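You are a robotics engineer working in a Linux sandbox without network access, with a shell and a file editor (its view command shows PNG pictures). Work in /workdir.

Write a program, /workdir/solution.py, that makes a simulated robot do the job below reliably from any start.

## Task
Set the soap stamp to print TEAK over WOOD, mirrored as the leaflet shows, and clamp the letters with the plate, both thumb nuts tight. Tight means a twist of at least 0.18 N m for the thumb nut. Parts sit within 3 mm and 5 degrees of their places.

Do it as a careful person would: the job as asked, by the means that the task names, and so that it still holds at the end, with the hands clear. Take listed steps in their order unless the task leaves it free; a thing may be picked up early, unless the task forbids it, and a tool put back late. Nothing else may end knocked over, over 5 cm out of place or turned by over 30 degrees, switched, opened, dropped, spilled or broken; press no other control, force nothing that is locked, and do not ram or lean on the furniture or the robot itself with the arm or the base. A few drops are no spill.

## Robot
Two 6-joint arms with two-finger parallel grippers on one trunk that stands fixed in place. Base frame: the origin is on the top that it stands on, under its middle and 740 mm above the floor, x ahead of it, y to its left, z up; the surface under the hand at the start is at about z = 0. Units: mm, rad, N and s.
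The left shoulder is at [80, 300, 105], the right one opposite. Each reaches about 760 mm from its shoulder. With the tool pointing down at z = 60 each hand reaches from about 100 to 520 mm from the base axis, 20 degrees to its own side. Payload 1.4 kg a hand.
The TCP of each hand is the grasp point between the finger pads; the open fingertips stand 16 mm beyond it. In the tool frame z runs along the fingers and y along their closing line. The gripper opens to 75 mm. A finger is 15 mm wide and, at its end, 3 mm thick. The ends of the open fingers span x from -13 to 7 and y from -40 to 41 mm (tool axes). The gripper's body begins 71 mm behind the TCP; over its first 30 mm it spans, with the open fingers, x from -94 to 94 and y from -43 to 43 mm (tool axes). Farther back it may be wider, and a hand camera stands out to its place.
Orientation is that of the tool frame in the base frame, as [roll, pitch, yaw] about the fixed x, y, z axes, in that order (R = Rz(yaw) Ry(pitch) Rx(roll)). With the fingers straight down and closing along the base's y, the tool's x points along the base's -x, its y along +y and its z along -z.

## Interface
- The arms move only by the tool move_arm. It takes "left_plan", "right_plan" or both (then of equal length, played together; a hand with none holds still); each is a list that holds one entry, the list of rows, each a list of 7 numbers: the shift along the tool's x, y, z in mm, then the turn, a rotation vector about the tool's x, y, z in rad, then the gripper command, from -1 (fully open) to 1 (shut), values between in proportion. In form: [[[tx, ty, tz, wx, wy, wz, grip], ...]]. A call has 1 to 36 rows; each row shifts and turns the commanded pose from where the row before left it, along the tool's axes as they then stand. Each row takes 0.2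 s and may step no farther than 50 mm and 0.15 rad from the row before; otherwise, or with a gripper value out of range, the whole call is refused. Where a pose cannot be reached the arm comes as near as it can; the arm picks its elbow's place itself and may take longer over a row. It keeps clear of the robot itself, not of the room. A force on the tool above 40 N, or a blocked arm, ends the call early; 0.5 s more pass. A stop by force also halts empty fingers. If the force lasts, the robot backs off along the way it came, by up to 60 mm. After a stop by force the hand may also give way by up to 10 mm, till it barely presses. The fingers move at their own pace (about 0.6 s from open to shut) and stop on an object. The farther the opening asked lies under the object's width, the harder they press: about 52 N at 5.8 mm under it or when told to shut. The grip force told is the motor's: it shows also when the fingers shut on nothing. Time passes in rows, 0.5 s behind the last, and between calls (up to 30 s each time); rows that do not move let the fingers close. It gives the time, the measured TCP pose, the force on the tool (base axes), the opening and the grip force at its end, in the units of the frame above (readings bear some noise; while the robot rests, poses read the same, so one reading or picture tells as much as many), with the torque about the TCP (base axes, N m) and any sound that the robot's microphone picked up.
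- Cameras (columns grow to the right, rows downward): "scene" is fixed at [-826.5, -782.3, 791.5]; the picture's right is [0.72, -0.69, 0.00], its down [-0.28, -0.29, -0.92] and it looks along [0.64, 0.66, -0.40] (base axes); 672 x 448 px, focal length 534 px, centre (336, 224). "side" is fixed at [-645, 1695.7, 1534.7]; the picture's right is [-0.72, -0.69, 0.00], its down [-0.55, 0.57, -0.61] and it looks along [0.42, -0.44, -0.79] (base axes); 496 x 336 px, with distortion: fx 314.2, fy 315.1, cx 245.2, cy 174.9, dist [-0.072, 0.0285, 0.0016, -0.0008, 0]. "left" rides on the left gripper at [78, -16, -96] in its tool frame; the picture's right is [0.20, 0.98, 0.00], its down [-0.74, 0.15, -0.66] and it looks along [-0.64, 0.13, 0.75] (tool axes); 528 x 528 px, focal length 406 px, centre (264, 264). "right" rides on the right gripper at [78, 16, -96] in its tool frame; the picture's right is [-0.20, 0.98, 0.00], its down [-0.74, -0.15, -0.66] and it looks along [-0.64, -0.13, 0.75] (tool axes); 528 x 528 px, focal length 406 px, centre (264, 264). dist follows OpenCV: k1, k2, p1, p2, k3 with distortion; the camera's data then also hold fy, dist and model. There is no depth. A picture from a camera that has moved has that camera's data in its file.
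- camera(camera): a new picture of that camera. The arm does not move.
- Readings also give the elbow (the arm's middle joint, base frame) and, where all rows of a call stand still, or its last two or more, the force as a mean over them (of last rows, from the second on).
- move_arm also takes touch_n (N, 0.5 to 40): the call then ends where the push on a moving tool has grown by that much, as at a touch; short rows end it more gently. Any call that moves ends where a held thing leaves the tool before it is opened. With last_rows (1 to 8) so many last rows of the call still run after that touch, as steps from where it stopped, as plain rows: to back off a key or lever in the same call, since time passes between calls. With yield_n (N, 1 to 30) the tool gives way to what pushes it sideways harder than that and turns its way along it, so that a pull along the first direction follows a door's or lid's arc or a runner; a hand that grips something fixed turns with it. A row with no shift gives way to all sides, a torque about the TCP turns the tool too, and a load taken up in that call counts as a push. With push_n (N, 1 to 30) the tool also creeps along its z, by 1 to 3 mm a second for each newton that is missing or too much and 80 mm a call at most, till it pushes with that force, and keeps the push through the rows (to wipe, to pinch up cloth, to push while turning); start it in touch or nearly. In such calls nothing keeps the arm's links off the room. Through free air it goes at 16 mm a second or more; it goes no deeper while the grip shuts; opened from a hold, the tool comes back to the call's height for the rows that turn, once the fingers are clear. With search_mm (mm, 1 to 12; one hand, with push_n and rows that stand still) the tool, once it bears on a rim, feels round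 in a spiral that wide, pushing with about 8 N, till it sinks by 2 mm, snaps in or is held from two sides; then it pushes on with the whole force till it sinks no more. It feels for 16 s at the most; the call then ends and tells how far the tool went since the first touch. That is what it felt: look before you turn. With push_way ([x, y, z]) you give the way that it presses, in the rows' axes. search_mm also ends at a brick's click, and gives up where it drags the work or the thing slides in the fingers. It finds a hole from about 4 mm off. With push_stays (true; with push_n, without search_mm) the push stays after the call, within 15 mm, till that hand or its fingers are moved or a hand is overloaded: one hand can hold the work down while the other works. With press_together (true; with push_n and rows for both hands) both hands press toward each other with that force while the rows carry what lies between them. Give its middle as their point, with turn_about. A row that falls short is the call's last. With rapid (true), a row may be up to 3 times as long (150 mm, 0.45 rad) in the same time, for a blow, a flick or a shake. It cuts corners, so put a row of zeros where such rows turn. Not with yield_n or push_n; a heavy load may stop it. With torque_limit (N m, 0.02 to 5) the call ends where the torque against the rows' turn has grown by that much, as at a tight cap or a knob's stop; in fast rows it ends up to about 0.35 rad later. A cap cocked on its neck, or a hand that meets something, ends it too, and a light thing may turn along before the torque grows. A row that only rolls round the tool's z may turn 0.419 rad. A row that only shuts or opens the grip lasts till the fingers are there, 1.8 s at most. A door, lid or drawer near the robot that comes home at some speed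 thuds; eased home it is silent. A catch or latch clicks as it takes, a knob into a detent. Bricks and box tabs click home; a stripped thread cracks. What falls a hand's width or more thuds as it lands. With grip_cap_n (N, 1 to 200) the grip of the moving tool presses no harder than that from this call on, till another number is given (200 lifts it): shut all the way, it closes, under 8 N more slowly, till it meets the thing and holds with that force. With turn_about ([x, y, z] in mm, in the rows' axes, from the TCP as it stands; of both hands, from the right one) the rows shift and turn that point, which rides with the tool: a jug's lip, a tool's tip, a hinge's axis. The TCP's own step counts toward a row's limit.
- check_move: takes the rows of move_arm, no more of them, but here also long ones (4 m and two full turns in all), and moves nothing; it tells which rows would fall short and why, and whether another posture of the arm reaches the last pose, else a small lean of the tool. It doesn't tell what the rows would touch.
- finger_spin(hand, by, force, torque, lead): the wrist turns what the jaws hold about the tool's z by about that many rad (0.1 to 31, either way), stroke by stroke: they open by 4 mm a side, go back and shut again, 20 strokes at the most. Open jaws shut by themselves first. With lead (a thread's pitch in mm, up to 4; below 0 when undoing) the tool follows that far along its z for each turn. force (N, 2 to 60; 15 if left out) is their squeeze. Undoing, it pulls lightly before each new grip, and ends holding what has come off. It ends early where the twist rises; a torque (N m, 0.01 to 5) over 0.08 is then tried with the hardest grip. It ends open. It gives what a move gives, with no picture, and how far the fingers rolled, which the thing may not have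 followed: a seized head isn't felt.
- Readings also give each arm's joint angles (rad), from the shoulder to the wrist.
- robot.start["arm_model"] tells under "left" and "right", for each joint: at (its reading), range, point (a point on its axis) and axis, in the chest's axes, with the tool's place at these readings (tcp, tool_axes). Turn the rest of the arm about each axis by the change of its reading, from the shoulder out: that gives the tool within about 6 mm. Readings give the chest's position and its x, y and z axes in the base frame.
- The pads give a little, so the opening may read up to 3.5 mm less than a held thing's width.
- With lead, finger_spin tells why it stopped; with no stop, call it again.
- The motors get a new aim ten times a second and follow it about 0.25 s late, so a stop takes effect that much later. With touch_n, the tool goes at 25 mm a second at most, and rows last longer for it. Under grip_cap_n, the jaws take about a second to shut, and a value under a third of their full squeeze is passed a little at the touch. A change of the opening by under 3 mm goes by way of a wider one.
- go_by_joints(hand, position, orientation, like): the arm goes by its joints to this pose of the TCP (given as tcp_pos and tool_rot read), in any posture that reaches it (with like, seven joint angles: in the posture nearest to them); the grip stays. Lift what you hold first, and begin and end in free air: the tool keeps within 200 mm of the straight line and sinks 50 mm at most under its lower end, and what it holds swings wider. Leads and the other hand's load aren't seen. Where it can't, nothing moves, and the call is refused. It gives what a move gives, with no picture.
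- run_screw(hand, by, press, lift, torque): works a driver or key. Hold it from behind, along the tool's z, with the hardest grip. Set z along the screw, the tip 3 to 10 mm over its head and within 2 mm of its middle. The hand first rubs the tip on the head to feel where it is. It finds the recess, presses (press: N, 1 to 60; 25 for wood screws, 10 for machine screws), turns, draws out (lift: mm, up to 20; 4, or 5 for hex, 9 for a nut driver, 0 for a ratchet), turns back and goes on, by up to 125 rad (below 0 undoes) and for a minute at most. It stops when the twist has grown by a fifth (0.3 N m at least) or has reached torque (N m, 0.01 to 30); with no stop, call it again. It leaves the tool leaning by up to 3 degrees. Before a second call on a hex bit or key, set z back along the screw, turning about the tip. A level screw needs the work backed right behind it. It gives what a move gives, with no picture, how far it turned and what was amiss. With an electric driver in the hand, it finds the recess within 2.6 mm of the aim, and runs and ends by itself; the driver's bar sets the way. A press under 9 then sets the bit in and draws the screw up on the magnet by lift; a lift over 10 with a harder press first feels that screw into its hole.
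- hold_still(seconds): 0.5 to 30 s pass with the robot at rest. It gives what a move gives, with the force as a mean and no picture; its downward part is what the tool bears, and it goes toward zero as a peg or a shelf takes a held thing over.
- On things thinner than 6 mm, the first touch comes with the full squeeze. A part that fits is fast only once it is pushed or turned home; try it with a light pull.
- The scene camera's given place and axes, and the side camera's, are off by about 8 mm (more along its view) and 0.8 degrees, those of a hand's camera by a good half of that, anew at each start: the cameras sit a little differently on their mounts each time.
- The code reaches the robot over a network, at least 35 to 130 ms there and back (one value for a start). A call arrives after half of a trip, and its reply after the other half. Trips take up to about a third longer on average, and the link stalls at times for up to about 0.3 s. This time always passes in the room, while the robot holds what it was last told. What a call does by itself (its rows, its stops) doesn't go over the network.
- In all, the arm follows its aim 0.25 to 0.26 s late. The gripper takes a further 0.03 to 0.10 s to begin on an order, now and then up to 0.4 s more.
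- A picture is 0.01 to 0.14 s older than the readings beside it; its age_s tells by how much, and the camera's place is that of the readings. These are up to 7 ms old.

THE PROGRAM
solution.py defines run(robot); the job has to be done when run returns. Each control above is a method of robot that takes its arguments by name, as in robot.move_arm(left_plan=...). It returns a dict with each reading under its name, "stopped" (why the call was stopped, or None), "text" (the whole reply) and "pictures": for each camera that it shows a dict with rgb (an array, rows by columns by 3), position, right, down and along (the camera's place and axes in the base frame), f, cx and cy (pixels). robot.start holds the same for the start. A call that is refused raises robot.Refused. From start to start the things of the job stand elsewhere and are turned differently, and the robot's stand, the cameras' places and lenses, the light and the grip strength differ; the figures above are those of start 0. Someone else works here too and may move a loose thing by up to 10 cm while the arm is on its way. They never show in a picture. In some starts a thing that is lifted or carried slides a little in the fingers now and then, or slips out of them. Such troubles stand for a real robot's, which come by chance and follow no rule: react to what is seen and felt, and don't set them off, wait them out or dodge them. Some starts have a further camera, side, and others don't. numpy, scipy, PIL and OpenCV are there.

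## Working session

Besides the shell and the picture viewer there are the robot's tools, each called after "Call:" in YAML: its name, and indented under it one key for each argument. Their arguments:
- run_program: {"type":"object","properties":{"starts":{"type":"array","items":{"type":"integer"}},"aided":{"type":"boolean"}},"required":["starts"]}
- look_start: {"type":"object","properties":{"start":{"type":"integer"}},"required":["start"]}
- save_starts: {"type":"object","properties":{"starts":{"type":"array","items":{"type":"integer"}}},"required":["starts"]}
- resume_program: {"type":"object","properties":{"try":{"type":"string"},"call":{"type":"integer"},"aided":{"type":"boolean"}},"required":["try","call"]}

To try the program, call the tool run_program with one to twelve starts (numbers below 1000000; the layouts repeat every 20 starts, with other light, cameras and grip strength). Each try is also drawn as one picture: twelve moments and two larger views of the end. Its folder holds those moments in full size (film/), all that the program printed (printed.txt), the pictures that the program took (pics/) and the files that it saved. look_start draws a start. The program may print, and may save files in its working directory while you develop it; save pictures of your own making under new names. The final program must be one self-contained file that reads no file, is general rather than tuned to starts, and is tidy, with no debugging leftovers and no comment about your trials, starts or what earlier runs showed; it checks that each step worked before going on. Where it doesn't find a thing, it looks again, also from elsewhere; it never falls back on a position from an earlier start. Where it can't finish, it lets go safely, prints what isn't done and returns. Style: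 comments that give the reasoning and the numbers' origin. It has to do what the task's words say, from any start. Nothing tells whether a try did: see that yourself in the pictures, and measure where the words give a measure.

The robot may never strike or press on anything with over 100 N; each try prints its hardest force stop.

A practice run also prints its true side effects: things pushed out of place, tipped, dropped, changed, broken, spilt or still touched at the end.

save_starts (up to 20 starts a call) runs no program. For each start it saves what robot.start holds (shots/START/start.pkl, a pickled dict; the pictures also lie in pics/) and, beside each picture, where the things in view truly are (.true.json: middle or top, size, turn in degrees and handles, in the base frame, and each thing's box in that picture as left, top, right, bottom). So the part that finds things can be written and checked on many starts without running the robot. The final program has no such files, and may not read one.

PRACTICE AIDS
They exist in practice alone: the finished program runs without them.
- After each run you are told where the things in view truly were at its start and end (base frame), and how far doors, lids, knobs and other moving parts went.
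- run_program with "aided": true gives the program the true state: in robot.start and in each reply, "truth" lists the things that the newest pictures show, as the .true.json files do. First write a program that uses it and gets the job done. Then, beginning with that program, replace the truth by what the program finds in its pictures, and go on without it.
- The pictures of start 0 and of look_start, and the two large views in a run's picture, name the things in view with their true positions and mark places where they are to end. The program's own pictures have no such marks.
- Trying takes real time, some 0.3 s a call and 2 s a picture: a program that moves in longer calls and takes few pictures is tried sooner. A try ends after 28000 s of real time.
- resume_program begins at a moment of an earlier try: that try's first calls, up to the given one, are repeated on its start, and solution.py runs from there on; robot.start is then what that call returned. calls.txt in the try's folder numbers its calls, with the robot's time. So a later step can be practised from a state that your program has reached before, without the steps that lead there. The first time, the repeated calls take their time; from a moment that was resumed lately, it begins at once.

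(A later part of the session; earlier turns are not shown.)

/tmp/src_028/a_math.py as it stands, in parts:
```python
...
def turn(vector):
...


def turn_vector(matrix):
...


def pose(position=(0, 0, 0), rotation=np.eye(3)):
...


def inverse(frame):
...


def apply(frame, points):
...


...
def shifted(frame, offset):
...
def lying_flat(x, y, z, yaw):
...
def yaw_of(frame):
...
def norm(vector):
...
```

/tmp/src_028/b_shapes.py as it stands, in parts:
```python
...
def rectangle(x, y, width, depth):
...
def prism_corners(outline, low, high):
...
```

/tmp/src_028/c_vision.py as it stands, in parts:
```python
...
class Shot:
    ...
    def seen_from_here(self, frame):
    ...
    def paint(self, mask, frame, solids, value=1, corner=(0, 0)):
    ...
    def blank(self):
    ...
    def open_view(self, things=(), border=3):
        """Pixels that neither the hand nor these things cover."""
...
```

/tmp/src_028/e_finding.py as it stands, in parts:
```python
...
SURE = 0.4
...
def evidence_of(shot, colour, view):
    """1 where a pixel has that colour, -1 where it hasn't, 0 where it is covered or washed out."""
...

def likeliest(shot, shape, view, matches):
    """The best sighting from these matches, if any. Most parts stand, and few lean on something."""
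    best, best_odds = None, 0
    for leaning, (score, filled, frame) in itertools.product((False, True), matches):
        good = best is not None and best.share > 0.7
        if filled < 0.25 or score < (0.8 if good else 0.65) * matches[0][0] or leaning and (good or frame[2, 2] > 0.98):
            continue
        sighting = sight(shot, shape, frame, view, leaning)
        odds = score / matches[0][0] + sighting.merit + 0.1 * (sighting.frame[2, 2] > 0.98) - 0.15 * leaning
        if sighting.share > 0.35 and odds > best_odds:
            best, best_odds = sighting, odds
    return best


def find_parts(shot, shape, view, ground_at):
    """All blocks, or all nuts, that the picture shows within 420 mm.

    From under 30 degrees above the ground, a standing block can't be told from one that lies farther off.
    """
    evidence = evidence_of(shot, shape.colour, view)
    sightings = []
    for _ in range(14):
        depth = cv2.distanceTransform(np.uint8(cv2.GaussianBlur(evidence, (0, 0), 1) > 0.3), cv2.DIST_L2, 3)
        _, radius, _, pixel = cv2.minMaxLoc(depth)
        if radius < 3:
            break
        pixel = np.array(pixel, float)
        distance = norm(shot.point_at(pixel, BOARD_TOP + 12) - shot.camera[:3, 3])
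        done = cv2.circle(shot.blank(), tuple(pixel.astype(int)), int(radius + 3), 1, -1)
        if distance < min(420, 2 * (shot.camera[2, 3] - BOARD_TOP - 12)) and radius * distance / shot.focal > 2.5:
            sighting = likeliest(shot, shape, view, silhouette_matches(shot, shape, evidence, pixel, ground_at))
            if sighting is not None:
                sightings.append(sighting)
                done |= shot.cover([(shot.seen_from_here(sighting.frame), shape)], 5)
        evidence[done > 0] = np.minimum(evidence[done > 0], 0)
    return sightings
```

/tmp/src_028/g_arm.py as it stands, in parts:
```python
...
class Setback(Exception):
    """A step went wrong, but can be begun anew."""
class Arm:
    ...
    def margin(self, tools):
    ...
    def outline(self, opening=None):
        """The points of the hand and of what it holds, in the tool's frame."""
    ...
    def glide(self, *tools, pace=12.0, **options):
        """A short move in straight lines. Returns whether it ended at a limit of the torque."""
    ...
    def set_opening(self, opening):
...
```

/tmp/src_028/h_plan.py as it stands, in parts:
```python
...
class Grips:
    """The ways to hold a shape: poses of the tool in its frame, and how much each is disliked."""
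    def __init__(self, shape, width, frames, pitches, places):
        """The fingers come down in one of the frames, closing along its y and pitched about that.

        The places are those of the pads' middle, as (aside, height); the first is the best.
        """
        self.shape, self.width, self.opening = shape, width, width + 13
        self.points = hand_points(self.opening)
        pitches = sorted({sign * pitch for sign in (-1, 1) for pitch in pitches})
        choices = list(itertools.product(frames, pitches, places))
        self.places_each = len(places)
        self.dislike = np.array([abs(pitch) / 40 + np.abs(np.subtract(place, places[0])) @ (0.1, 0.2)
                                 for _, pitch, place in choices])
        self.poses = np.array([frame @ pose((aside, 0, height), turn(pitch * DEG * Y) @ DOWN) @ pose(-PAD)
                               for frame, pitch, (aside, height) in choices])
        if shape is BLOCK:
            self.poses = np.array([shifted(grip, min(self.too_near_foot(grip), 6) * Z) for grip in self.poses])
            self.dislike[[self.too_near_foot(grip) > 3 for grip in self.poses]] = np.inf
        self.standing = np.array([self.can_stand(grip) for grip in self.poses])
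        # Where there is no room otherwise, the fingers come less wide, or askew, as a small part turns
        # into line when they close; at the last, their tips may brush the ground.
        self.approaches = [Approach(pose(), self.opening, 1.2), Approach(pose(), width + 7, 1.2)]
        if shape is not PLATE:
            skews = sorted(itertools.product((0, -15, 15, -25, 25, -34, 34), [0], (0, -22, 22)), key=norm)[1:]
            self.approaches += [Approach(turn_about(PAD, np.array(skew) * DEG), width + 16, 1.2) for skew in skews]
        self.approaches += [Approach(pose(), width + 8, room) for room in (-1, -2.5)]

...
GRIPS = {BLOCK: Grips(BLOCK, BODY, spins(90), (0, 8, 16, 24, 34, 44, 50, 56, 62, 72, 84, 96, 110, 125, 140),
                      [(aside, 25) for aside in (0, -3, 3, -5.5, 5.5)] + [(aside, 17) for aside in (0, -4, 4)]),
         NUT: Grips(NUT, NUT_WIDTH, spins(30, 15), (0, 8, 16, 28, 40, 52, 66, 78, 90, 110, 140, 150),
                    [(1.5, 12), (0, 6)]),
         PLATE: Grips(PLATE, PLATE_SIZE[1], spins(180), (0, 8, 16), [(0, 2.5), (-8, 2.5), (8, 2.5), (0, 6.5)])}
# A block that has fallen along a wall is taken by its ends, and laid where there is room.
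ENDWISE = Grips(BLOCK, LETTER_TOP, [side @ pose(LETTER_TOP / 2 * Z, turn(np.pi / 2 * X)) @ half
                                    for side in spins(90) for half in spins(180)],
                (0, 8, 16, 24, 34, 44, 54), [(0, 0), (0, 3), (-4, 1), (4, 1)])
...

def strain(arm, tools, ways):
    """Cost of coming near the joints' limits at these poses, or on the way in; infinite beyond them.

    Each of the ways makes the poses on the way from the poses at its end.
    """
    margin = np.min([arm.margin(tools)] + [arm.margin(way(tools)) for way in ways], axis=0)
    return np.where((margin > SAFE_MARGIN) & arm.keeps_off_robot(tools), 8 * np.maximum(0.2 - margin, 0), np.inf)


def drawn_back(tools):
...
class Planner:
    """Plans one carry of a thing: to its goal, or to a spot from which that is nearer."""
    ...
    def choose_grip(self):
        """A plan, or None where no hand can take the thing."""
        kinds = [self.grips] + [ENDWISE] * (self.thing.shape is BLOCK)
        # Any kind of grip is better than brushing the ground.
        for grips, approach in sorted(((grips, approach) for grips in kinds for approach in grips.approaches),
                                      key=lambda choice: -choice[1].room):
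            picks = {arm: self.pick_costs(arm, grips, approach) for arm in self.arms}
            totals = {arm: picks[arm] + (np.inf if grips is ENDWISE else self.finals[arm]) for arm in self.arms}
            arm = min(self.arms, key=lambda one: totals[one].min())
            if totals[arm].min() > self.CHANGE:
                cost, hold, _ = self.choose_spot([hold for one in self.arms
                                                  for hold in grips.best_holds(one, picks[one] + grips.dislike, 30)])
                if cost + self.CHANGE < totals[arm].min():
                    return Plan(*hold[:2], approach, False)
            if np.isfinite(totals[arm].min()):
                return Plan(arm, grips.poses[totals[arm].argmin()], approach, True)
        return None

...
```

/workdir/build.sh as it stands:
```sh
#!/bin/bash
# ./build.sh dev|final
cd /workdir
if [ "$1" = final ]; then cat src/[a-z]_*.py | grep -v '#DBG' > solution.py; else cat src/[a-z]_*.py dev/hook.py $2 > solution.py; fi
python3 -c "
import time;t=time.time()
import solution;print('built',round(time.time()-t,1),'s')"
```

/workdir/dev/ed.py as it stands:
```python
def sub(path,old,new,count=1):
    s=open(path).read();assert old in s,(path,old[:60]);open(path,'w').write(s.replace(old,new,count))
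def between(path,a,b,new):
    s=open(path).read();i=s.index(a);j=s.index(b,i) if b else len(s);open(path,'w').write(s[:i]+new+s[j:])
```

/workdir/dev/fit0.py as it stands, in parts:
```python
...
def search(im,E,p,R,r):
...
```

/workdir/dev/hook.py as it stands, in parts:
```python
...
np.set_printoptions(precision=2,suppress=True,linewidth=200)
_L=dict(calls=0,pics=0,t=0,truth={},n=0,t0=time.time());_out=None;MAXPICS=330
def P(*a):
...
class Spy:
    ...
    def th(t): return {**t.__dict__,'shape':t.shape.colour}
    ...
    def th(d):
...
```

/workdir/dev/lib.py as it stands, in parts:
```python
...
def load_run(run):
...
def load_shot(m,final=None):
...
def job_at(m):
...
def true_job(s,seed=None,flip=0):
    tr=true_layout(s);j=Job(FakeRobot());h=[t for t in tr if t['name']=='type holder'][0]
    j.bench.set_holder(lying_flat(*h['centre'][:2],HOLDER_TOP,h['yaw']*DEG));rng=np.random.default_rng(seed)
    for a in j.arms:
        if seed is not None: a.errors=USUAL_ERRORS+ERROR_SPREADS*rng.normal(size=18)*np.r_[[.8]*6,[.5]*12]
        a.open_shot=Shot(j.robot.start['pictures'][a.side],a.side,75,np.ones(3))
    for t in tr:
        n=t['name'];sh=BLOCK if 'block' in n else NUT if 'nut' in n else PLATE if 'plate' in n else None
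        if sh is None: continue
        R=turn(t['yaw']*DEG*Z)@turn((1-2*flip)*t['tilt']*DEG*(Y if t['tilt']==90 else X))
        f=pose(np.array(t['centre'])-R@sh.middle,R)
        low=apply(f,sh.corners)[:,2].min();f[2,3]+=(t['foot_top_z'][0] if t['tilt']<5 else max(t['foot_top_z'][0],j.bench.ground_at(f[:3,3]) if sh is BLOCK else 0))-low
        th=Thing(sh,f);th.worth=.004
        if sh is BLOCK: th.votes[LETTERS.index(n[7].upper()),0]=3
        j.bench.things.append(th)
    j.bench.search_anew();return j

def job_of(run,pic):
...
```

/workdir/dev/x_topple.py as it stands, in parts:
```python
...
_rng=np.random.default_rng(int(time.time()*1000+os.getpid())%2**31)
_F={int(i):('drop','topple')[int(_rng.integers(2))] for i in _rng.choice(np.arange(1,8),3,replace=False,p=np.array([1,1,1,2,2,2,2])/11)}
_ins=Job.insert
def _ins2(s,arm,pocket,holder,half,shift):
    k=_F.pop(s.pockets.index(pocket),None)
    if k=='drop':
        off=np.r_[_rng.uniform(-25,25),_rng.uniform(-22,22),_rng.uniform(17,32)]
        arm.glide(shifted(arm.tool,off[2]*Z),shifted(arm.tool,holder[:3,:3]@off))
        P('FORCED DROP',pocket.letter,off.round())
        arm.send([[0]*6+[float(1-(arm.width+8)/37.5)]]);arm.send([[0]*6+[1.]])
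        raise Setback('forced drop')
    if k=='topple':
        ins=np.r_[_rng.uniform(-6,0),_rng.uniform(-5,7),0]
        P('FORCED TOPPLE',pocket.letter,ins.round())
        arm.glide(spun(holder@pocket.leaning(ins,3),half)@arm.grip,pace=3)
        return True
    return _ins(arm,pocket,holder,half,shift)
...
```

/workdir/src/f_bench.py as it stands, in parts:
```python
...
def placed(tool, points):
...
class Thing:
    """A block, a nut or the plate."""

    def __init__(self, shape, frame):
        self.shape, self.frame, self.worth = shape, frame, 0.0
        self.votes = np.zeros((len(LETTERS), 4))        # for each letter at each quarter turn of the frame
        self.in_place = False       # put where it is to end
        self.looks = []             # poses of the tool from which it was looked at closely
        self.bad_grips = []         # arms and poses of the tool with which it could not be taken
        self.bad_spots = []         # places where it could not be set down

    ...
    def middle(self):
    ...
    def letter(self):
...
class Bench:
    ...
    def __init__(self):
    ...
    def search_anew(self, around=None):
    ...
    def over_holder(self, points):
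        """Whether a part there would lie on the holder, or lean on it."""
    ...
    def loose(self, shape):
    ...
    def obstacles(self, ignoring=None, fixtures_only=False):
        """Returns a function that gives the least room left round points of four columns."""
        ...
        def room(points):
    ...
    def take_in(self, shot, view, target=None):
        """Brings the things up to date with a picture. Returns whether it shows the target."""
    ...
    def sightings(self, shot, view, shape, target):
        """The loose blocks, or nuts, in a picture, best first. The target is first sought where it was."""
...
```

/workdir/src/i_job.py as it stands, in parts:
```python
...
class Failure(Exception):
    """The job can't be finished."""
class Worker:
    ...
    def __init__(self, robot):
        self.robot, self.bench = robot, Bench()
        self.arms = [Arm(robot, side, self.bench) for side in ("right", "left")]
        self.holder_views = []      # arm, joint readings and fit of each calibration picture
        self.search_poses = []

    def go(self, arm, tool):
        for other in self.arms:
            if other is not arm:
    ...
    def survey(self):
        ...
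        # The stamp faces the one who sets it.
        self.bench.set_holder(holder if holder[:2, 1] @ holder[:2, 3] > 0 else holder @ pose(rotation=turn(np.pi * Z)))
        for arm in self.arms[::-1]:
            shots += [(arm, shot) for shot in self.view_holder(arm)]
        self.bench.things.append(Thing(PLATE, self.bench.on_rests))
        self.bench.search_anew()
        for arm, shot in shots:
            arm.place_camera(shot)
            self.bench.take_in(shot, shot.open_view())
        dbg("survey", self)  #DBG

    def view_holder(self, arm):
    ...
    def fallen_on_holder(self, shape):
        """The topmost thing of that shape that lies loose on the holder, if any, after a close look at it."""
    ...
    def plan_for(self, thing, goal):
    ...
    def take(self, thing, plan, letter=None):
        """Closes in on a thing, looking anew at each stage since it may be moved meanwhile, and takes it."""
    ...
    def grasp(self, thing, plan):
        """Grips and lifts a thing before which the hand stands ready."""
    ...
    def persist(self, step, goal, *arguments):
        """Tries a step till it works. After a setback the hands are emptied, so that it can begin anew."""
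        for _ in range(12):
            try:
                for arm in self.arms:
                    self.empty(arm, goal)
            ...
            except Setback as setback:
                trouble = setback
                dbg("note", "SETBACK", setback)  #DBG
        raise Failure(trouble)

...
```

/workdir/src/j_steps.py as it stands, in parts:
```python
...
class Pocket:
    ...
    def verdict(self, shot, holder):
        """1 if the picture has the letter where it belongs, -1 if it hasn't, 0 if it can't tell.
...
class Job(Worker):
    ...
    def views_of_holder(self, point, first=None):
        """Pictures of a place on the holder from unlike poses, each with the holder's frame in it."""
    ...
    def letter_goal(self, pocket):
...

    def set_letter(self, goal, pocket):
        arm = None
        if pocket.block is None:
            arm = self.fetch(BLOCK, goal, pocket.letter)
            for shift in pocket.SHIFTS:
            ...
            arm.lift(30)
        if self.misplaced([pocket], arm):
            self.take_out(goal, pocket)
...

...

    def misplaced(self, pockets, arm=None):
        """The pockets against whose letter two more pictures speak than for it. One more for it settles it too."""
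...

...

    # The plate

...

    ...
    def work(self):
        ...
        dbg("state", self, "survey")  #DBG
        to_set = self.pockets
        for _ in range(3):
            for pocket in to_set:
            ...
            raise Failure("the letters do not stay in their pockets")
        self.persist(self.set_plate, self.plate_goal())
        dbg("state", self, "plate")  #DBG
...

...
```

```bash
cd /workdir && cp -r src /tmp/src_030 && python3 - <<'E'
exec(open('dev/ed.py').read())
p='src/h_plan.py'
sub(p,"        if shape is BLOCK:\n            self.poses = np.array([shifted(grip","        if width == BODY:\n            self.poses = np.array([shifted(grip")
between(p,"# A block that has fallen along a wall","def strain(",'''# A block that has fallen against a wall is taken by its ends or by its foot, and laid where there is room.
BY_ENDS = Grips(BLOCK, LETTER_TOP, [side @ pose(LETTER_TOP / 2 * Z, turn(np.pi / 2 * X)) @ half
                                    for side in spins(90) for half in spins(180)],
                (0, 8, 16, 24, 34, 44, 54), [(0, 0), (0, 3), (-4, 1), (4, 1)])
ALONG_FOOT, ACROSS_FOOT = (Grips(BLOCK, width, spins(180, yaw), (90, 100, 110, 125, 140),
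                                 [(aside, FOOT_TOP / 2) for aside in (0, -3, 3)])
                           for width, yaw in ((FOOT, 0), (BODY, 90)))


def kind_of_grip(shape, grip):
    if shape is BLOCK and abs(grip[2, 1]) > 0.9:
        return BY_ENDS
    return ALONG_FOOT if shape is BLOCK and abs(grip[1, 1]) > 0.9 and apply(grip, PAD)[2] < 10 else GRIPS[shape]


''')
sub(p,"[self.grips] + [ENDWISE] * (self.thing.shape is BLOCK)","[self.grips] + [BY_ENDS, ACROSS_FOOT, ALONG_FOOT] * (self.thing.shape is BLOCK)")
sub(p,"(np.inf if grips is ENDWISE else self.finals[arm])","(self.finals[arm] if grips is self.grips else np.inf)")
E
grep -n ENDWISE src/* dev/hook.py; cat > /tmp/s2.py <<'E'
def dbg(*a):pass
exec(open('/workdir/dev/lib.py').read())
for pic in range(72,83):
    j,a,m=job_of('030_start163',pic);b=j.bench
    t=min(b.loose(BLOCK),key=lambda t:norm(t.middle[:2]-(528,-10)));t0=time.time()
    p=Planner(j.arms,b,t,j.letter_goal(j.pockets[2])).choose_grip()
    print(pic,th(t),p and (p.arm.side,kind_of_grip(BLOCK,p.grip).width,p.approach.opening,p.approach.room,(turn_vector(p.approach.skew)/DEG).round(),apply(p.grip,PAD).round(1),(t.frame@p.grip)[:3,2].round(2)),'%.1fs'%(time.time()-t0))
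E
python3 /tmp/s2.py
```

```text
72 brass None 0.00 [528. -12.  15.] yaw 148 tilt 90 ('left', 15.0, 31.0, 1.2, array([15.,  0.,  0.]), array([-4.,  0., 23.]), array([ 0.34,  0.06, -0.94])) 1.1s
73 brass None 0.00 [530.  -9.  15.] yaw -180 tilt 90 ('right', 20.0, 33.0, 1.2, array([0., 0., 0.]), array([-3. ,  0. ,  3.5]), array([ 0.34,  0.04, -0.94])) 8.8s
74 brass None 0.00 [530. -10.  16.] yaw -171 tilt 90 ('right', 20.0, 33.0, 1.2, array([0., 0., 0.]), array([-3. ,  0. ,  3.5]), array([ 0.34,  0.04, -0.94])) 8.7s
75 brass None 0.00 [529. -10.  15.] yaw -174 tilt 90 ('right', 20.0, 33.0, 1.2, array([0., 0., 0.]), array([-3. ,  0. ,  3.5]), array([ 0.34,  0.04, -0.94])) 9.2s
76 brass None 0.00 [528.  -8.  14.] yaw -172 tilt 90 ('right', 20.0, 28.0, -1, array([0., 0., 0.]), array([-3. ,  0. ,  3.5]), array([ 0.34,  0.04, -0.94])) 11.8s
77 brass None 0.00 [528. -10.  14.] yaw 178 tilt 90 ('right', 20.0, 28.0, -1, array([0., 0., 0.]), array([-3. ,  0. ,  3.5]), array([ 0.34,  0.03, -0.94])) 12.0s
78 brass None 0.00 [528. -10.  13.] yaw 169 tilt 90 ('right', 20.0, 28.0, -1, array([0., 0., 0.]), array([-3. ,  0. ,  3.5]), array([ 0.34,  0.04, -0.94])) 11.8s
79 brass None 0.00 [527.  -8.  12.] yaw -175 tilt 90 None 11.5s
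80 brass None 0.00 [528. -14.   9.] yaw 157 tilt 90 None 11.4s
81 brass None 0.00 [530. -13.  13.] yaw 162 tilt 90 None 11.4s
82 brass None 0.00 [530. -13.  14.] yaw 168 tilt 90 ('right', 20.0, 28.0, -1, array([0., 0., 0.]), array([-3. ,  0. ,  3.5]), array([ 0.34,  0.05, -0.94])) 11.5s
```

```bash
cd /workdir && python3 - <<'E'
exec(open('dev/ed.py').read())
p='src/i_job.py'
sub(p,"""        self.search_poses = []

""","""        self.search_poses = []
        self.trouble = None         # the last setback, till what it left behind has been seen to

""")
sub(p,"""                trouble = setback
                dbg("note", "SETBACK", setback)  #DBG
        raise Failure(trouble)""","""                self.trouble = setback
                dbg("note", "SETBACK", setback)  #DBG
        raise Failure(self.trouble)""")
p='src/j_steps.py'
sub(p,"""    def set_letter(self, goal, pocket):
        arm = None
        if pocket.block is None:
""","""    def set_letters(self):
        for _ in range(4 * len(self.pockets)):
            empty = [pocket for pocket in self.pockets if pocket.block is None]
            if empty:
                self.persist(self.set_letter, self.letter_goal(empty[0]), empty[0])
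            elif wrong := self.misplaced(self.pockets, 2):
                self.trouble = Setback("a letter has not stayed in its pocket")
                dbg("note", "SETBACK", self.trouble, [pocket.letter for pocket in wrong])  #DBG
                # A block can't lean in between two others, so the later ones come out too.
                for pocket in self.pockets[self.pockets.index(wrong[0]):][::-1]:
                    self.persist(self.take_out, self.letter_goal(pocket), pocket)
            else:
                return
        raise Failure("the letters do not stay in their pockets")

    def set_letter(self, goal, pocket):
        \"\"\"Fills a pocket, unless earlier ones had to be emptied to clear the holder.\"\"\"
        arm = None
        if pocket.block is None:
            so_far = self.pockets[:self.pockets.index(pocket) + 1]
            if self.trouble:
                self.clear_holder(goal, so_far)
            if any(earlier.block is None for earlier in so_far[:-1]):
                return
""")
sub(p,"        if self.misplaced([pocket], arm):","        if self.misplaced([pocket], 1, arm):")
between(p,"    def misplaced(self, pockets, arm=None):","    # The plate",'''    def misplaced(self, pockets, enough, arm=None):
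        """The pockets against whose letter two more pictures speak than for it; enough more for it settle it too."""
        tally = dict.fromkeys(pockets, 0)
        for pocket in pockets:
            views = self.views_of_holder(apply(pocket.seat, BODY_TOP * Z), arm)
            while -2 < tally[pocket] < enough and (view := next(views, None)):
                for other in pockets:
                    tally[other] += other.verdict(*view) if tally[other] < enough else 0
        return [pocket for pocket in pockets if tally[pocket] <= -2]

    def cluttered(self):
        """Whether two pictures of four show brass over the pockets that is no part of a set letter.

        The letters' edges leave 10 mm2 at most; a block that is mostly hidden by them shows 30 or more.
        """
        space, verdicts = prism_corners(rectangle(0, 0, 6 * PITCH, PLATE_SIZE[1] + 6), 0, LETTER_TOP), []
        for shot, holder in self.views_of_holder(np.zeros(3)):
            frame = shot.seen_from_here(holder)
            view = shot.open_view([(frame @ pocket.seat, BLOCK) for pocket in self.pockets if pocket.block])
            view &= shot.open_view([(shot.seen_from_here(thing.frame), BLOCK) for thing in self.bench.loose(BLOCK)
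                                    if not self.bench.over_holder(thing.middle)], 13)
            brass = np.uint8(evidence_of(shot, "brass", view) > 0.5) & shot.paint(shot.blank(), frame, [space])
            pixels = cv2.morphologyEx(brass, cv2.MORPH_OPEN, np.ones((3, 3), np.uint8)).sum()
            verdicts.append(pixels * (frame[2, 3] / shot.focal) ** 2 > 20)
            dbg("note", "   clutter", pixels * (frame[2, 3] / shot.focal) ** 2)  #DBG
            if verdicts.count(True) == 2 or verdicts.count(False) == 3:
                break
        return verdicts.count(True) == 2

    def clear_holder(self, goal, pockets):
        """Sets aside any block that has fallen on the holder while these pockets were being filled.

        Among the letters it may not be made out, or leave no room for the fingers. Then the pockets are
        emptied, from the one that it was meant for backwards; twice over, as it may be in the way of that.
        """
        for pocket in pockets[::-1] * 2:
            for _ in range(3):
                fallen = self.fallen_on_holder(BLOCK)
                if fallen is None:
                    break
                try:
                    self.take(fallen, self.plan_for(fallen, goal))
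                except Setback as setback:
                    dbg("note", "SETBACK in clearing", setback)  #DBG
                for arm in self.arms:
                    self.empty(arm, goal)
            if not self.cluttered():
                break
            dbg("note", "CLEARING", pocket.letter)  #DBG
            for thing in self.bench.loose(BLOCK):
                if self.bench.over_holder(thing.middle):
                    self.bench.things.remove(thing)
            if pocket.block is None:
                pocket.block = Thing(BLOCK, self.bench.holder @ pocket.seat, in_place=True)
                self.bench.things.append(pocket.block)
            self.take_out(self.letter_goal(pocket), pocket)
            self.bench.search_anew(self.bench.holder[:3, 3])
        self.trouble = None

    def take_out(self, goal, pocket):
        """Sets aside what was left in a pocket, to be read anew. Among the others it can't be made
        out, so it is taken where it was left, at a height between the pocket's floor and its rim."""
        block, pocket.block = pocket.block, None
        if block is None:
            return
        block.frame, block.bad_grips = shifted(block.frame, POCKET_DEPTH / 2 * Z), []
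        for _ in range(3):
            if block in self.bench.things:
                with contextlib.suppress(Setback):
                    plan = self.plan_for(block, goal)
                    plan.arm.set_opening(plan.approach.opening)
                    self.go(plan.arm, drawn_back(block.frame @ plan.grip @ plan.approach.skew))
                    self.grasp(block, plan)
        if block in self.bench.things:      # it has fallen over
            self.bench.things.remove(block)
            self.bench.search_anew(block.middle)
        block.in_place = False
        block.votes *= 0.9 * SURE / max(block.lead, SURE)
        for arm in self.arms:
            self.empty(arm, goal)

''')
between(p,"        to_set = self.pockets\n","        self.persist(self.set_plate",'''        self.set_letters()
        dbg("state", self, "letters")  #DBG
''')
p='src/f_bench.py'
sub(p,"    def __init__(self, shape, frame):\n        self.shape, self.frame, self.worth","    def __init__(self, shape, frame, in_place=False):\n        self.shape, self.frame, self.worth")
sub(p,"        self.in_place = False       # put where it is to end","        self.in_place = in_place    # put where it is to end")
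E
cat > /tmp/s3.py <<'E'
def dbg(*a):pass
exec(open('/workdir/dev/lib.py').read())
src=open('/workdir/src/e_finding.py').read();f=src[src.index('def likeliest'):src.index('def find_parts')]
old=f;new=f.replace("frame[2, 2] > 0.98):","frame[2, 2] > 0.98 and frame[2,3]<HOLDER_TOP-1):")
for run,pics in [('030_start166',[84,85,91,94,96,97,99,101,103,104,146,147,150,151]),('030_start161',[38,39,40,86,87]),('030_start171',[57,89,92,93,141,143,146]),('030_start169',[156,157,164]),('030_start170',[63,64,65,66,67,73])]:
    M={m['pic']:m for m in load_run(run)}
    for p in pics:
        m=M[p];shot=load_shot(m);out=[]
        ht=[t for t in m['truth'] if t['name']=='type holder'];G=lying_flat(*ht[0]['centre'][:2],HOLDER_TOP,ht[0]['yaw']*DEG)
        for code in (old,new):
            exec(code);j,a=job_at(m);b=j.bench
            ss=[s for s in b.sightings(shot,shot.open_view(),BLOCK,None) if b.over_holder(s.middle)]
            out.append(' '.join(f"{apply(inverse(b.holder),s.middle).round()} t{np.degrees(np.arccos(np.clip(s.frame[2,2],-1,1))):.0f} sh{s.share:.2f} v{s.in_view:.1f}" for s in ss).ljust(44))
        seats=[apply(inverse(b.holder),t.middle) for t in b.things if t.in_place]
        st=[(apply(inverse(G),np.array(t['centre'])).round(),t['tilt']) for t in m['truth'] if 'block' in t['name']]
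        st=[s for s in st if abs(s[0][0])<98 and abs(s[0][1])<42 and not any(norm(s[0]-q)<5 for q in seats)]
        print(run[-3:],p,out[0],'|',out[1],'| true',*[f'{s[0]} t{s[1]}' for s in st])
E
python3 /tmp/s3.py
```

```text
166 84                                              |                                              | true [-27. -16.  17.] t23 [-11. -19.  17.] t12
166 85                                              |                                              | true [-27. -16.  17.] t23 [-11. -19.  17.] t12
166 91 [-32. -14.   9.] t96 sh0.65 v0.6             | [-27. -17.  15.] t22 sh0.77 v0.6             | true [-27. -16.  17.] t23 [-11. -19.  17.] t12
166 94 [-26. -12.   8.] t96 sh0.61 v0.4             | [-26. -12.   8.] t96 sh0.61 v0.4             | true [-27. -16.  17.] t23 [-11. -19.  17.] t12
166 96                                              | [-28. -16.  17.] t20 sh0.85 v0.5             | true [-27. -16.  17.] t23 [-11. -19.  17.] t12
166 97 [-34. -16.  18.] t0 sh0.57 v0.7              | [-34. -16.  18.] t0 sh0.57 v0.7              | true [-27. -16.  17.] t23 [-11. -19.  17.] t12
166 99 [-29. -12.   8.] t96 sh0.59 v0.5             | [-29. -12.   8.] t96 sh0.59 v0.5             | true [-27. -16.  17.] t23 [-11. -19.  17.] t12
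166 101 [-32. -12.   8.] t96 sh0.67 v0.5             | [-27. -16.  16.] t22 sh0.87 v0.5             | true [-27. -16.  17.] t23 [-11. -19.  17.] t12
166 103 [-30. -10.  12.] t85 sh0.89 v0.6             | [-30. -10.  12.] t85 sh0.89 v0.6             | true [-27. -16.  17.] t23 [-11. -19.  17.] t12
166 104                                              |                                              | true [-27. -16.  17.] t23 [-11. -19.  17.] t12
166 146                                              |                                              | true [-27. -16.  17.] t23 [-11. -19.  17.] t12
166 147 [-34.  -9.   7.] t115 sh0.84 v0.7            | [-34.  -9.   7.] t115 sh0.84 v0.7            | true [-27. -16.  17.] t23 [-11. -19.  17.] t12
166 150 [-30. -10.  11.] t86 sh0.87 v0.6             | [-30. -10.  11.] t86 sh0.87 v0.6             | true [-27. -16.  17.] t23 [-11. -19.  17.] t12
166 151 [-32. -18.  18.] t0 sh0.63 v0.4              | [-32. -18.  18.] t0 sh0.63 v0.4              | true [-27. -16.  17.] t23 [-11. -19.  17.] t12
161 38                                              |                                              | true [10. 17. 16.] t20
161 39                                              |                                              | true [10. 17. 16.] t20
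161 40 [ 3. 17. 18.] t0 sh0.58 v0.8                 | [ 2. 17. 18.] t8 sh0.80 v0.9                 | true [10. 17. 16.] t20
161 86                                              |                                              | true [10. 17. 16.] t20
161 87                                              |                                              | true [10. 17. 16.] t20
171 57                                              |                                              | true [-17.  14.  18.] t0
171 89                                              |                                              | true [-25.  -3.  18.] t0 [-12. -20.  18.] t13
171 92                                              |                                              | true [-25.  -3.  18.] t0 [-12. -20.  18.] t13
171 93                                              |                                              | true [-25.  -3.  18.] t0 [-12. -20.  18.] t13
171 141 [-27.  -3.  16.] t0 sh0.87 v0.5              | [-27.  -3.  16.] t0 sh0.87 v0.5              | true [-25.  -3.  18.] t0 [-12. -20.  18.] t13
171 143                                              |                                              | true [-25.  -3.  18.] t0 [-12. -20.  18.] t13
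171 146                                              |                                              | true [-25.  -3.  18.] t0 [-12. -20.  18.] t13
169 156 [-11.  -9.  18.] t0 sh0.87 v0.4              | [-11.  -9.  18.] t0 sh0.87 v0.4              | true [  1. -21.  31.] t10 [ -9. -15.  55.] t10 [-10.  -9.  18.] t1
169 157 [-10. -10.  17.] t0 sh0.89 v0.6              | [-10. -10.  17.] t0 sh0.89 v0.6              | true [  1. -21.  31.] t10 [ -9. -15.  55.] t10 [-10.  -9.  18.] t1
169 164 [-17.  -6.  17.] t0 sh0.77 v0.5              | [-17.  -6.  17.] t0 sh0.77 v0.5              | true [  1. -21.  31.] t10 [ -9. -15.  55.] t10 [-10. -10.  18.] t1
170 63 [-1. -6.  7.] t90 sh1.00 v0.3                | [-1. -6.  7.] t90 sh1.00 v0.3                | true [  1. -21.  32.] t11 [18. -2. 57.] t11 [-2. -6.  9.] t90
170 64                                              |                                              | true [  1. -21.  32.] t11 [18. -2. 57.] t11 [-2. -6.  9.] t90
170 65                                              |                                              | true [  1. -21.  32.] t11 [18. -2. 57.] t11 [-2. -6.  9.] t90
170 66                                              |                                              | true [  1. -21.  32.] t11 [18. -2. 57.] t11 [-2. -6.  9.] t90
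170 67                                              |                                              | true [  1. -21.  32.] t11 [18. -2. 57.] t11 [-2. -6.  9.] t90
170 73 [-1. -4.  7.] t96 sh0.39 v0.3                | [-1. -4.  7.] t96 sh0.39 v0.3                | true [  1. -21.  32.] t11 [18. -2. 57.] t11 [-2. -6.  9.] t90
```

```bash
cd /workdir && python3 - <<'E'
exec(open('dev/ed.py').read())
p='src/e_finding.py'
sub(p,'''    """The best sighting from these matches, if any. Most parts stand, and few lean on something."""''','''    """The best sighting from these matches, if any. Most parts stand, and few lean on something or into a pocket."""''')
sub(p,'''        if filled < 0.25 or score < (0.8 if good else 0.65) * matches[0][0] or leaning and (good or frame[2, 2] > 0.98):
''','''        firm = frame[2, 2] > 0.98 and frame[2, 3] < HOLDER_TOP - 1
        if filled < 0.25 or score < (0.8 if good else 0.65) * matches[0][0] or leaning and (good or firm):
''')
p='src/j_steps.py'
sub(p,'''            frame = shot.seen_from_here(holder)
            view = shot.open_view([(frame @ pocket.seat''','''            self.bench.take_in(shot, shot.open_view())
            frame = shot.seen_from_here(holder)
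            view = shot.open_view([(frame @ pocket.seat''')
import glob,re,collections
c=collections.Counter()
for f in glob.glob('runs/02[2345]_*/log.txt'):
    t=open(f).read()
    if 'FORCED' in t: continue
    for l in t.split('\n'):
        m=re.search(r'letter (\w) ([\d.]+) ([\d.]+)',l)
        if m:
            s,x=float(m[2]),float(m[3]);v=-1 if s<max(.45,x-.22) else int(s>max(.6,x-.1));c[v]+=1
            if v<0: print(f[5:18],l)
print(c)
E
```

```text
025_start148/ [c100 p35 t213]    letter E 0.47 0.7
023_start100/ [c270 p79 t590]    letter O 0.29 0.62
023_start100/ [c273 p80 t593]    letter O 0.27 0.55
023_start100/ [c302 p88 t654]    letter O 0.29 0.53
023_start100/ [c304 p89 t656]    letter O 0.31 0.5
023_start100/ [c307 p90 t666]    letter O 0.26 0.53
023_start100/ [c309 p91 t670]    letter O 0.29 0.63
023_start100/ [c312 p92 t680]    letter O 0.12 0.38
023_start100/ [c314 p93 t682]    letter O 0.1 0.4
023_start100/ [c317 p94 t692]    letter O 0.28 0.64
023_start100/ [c323 p96 t715]    letter O 0.23 0.5
Counter({1: 578, 0: 22, -1: 11})
```

```bash
cd /workdir && python3 - <<'E'
exec(open('dev/ed.py').read())
p='dev/x_topple.py'
between(p,"_F={int","_ins=Job.insert",'''_F={int(i):'drop' for i in _rng.choice(np.arange(1,8),2,replace=False,p=np.array([1,1,1,2,2,2,2])/11)}
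_F[0]='leaflet'
''')
sub(p,"off=np.r_[_rng.uniform(-25,25),_rng.uniform(-22,22),_rng.uniform(17,32)]","off=np.r_[_rng.uniform(-10,25),_rng.uniform(-15,22)*-pocket.outwards[1],_rng.uniform(20,32)]*(_rng.choice([1,1,.1]),1,1)")
sub(p,"    if k=='topple':","""    if k=='leaflet':
        H=s.bench.holder;xy=apply(H,(_rng.uniform(-60,60),_rng.uniform(97,104),0))[:2];y0=_rng.choice([0,np.pi/2])+_rng.uniform(-.3,.3)
        spots=[lying_flat(*xy,BOARD_TOP,yaw_of(H)+y0+q*np.pi/2) for q in (0,2,1,3)]
        room=s.bench.obstacles()
        spots=[f for f in spots if arm.margin(f@arm.grip)>.1 and room(placed(f@arm.grip,arm.outline(28)))>-1 and room(placed(shifted(f@arm.grip,14*H[:3,1]+8*Z),arm.outline(2)))>-2]
        if spots:
            T=spots[0]@arm.grip;P('FORCED LEAFLET',pocket.letter)
            s.go(arm,shifted(T,10*Z));arm.glide(shifted(T,-1*Z),pace=3);arm.set_opening(30);th=arm.held;arm.held=None
            arm.glide(shifted(T,30*Z));arm.set_opening(2);b=-24*H[:3,1]
            arm.glide(shifted(T,30*Z+b),shifted(T,b+6*Z));arm.glide(shifted(T,6*Z+10*H[:3,1]),pace=3);arm.glide(shifted(T,40*Z))
            arm.held=th
            raise Setback('forced leaflet')
        P('FORCED nothing')
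    if k=='topple':""")
E
sed -i 's/MAXPICS=330/MAXPICS=480/' dev/hook.py; awk 'length>120' src/*.py | grep -v DBG; ./build.sh dev dev/x_topple.py
```

```text
built 1.2 s
```

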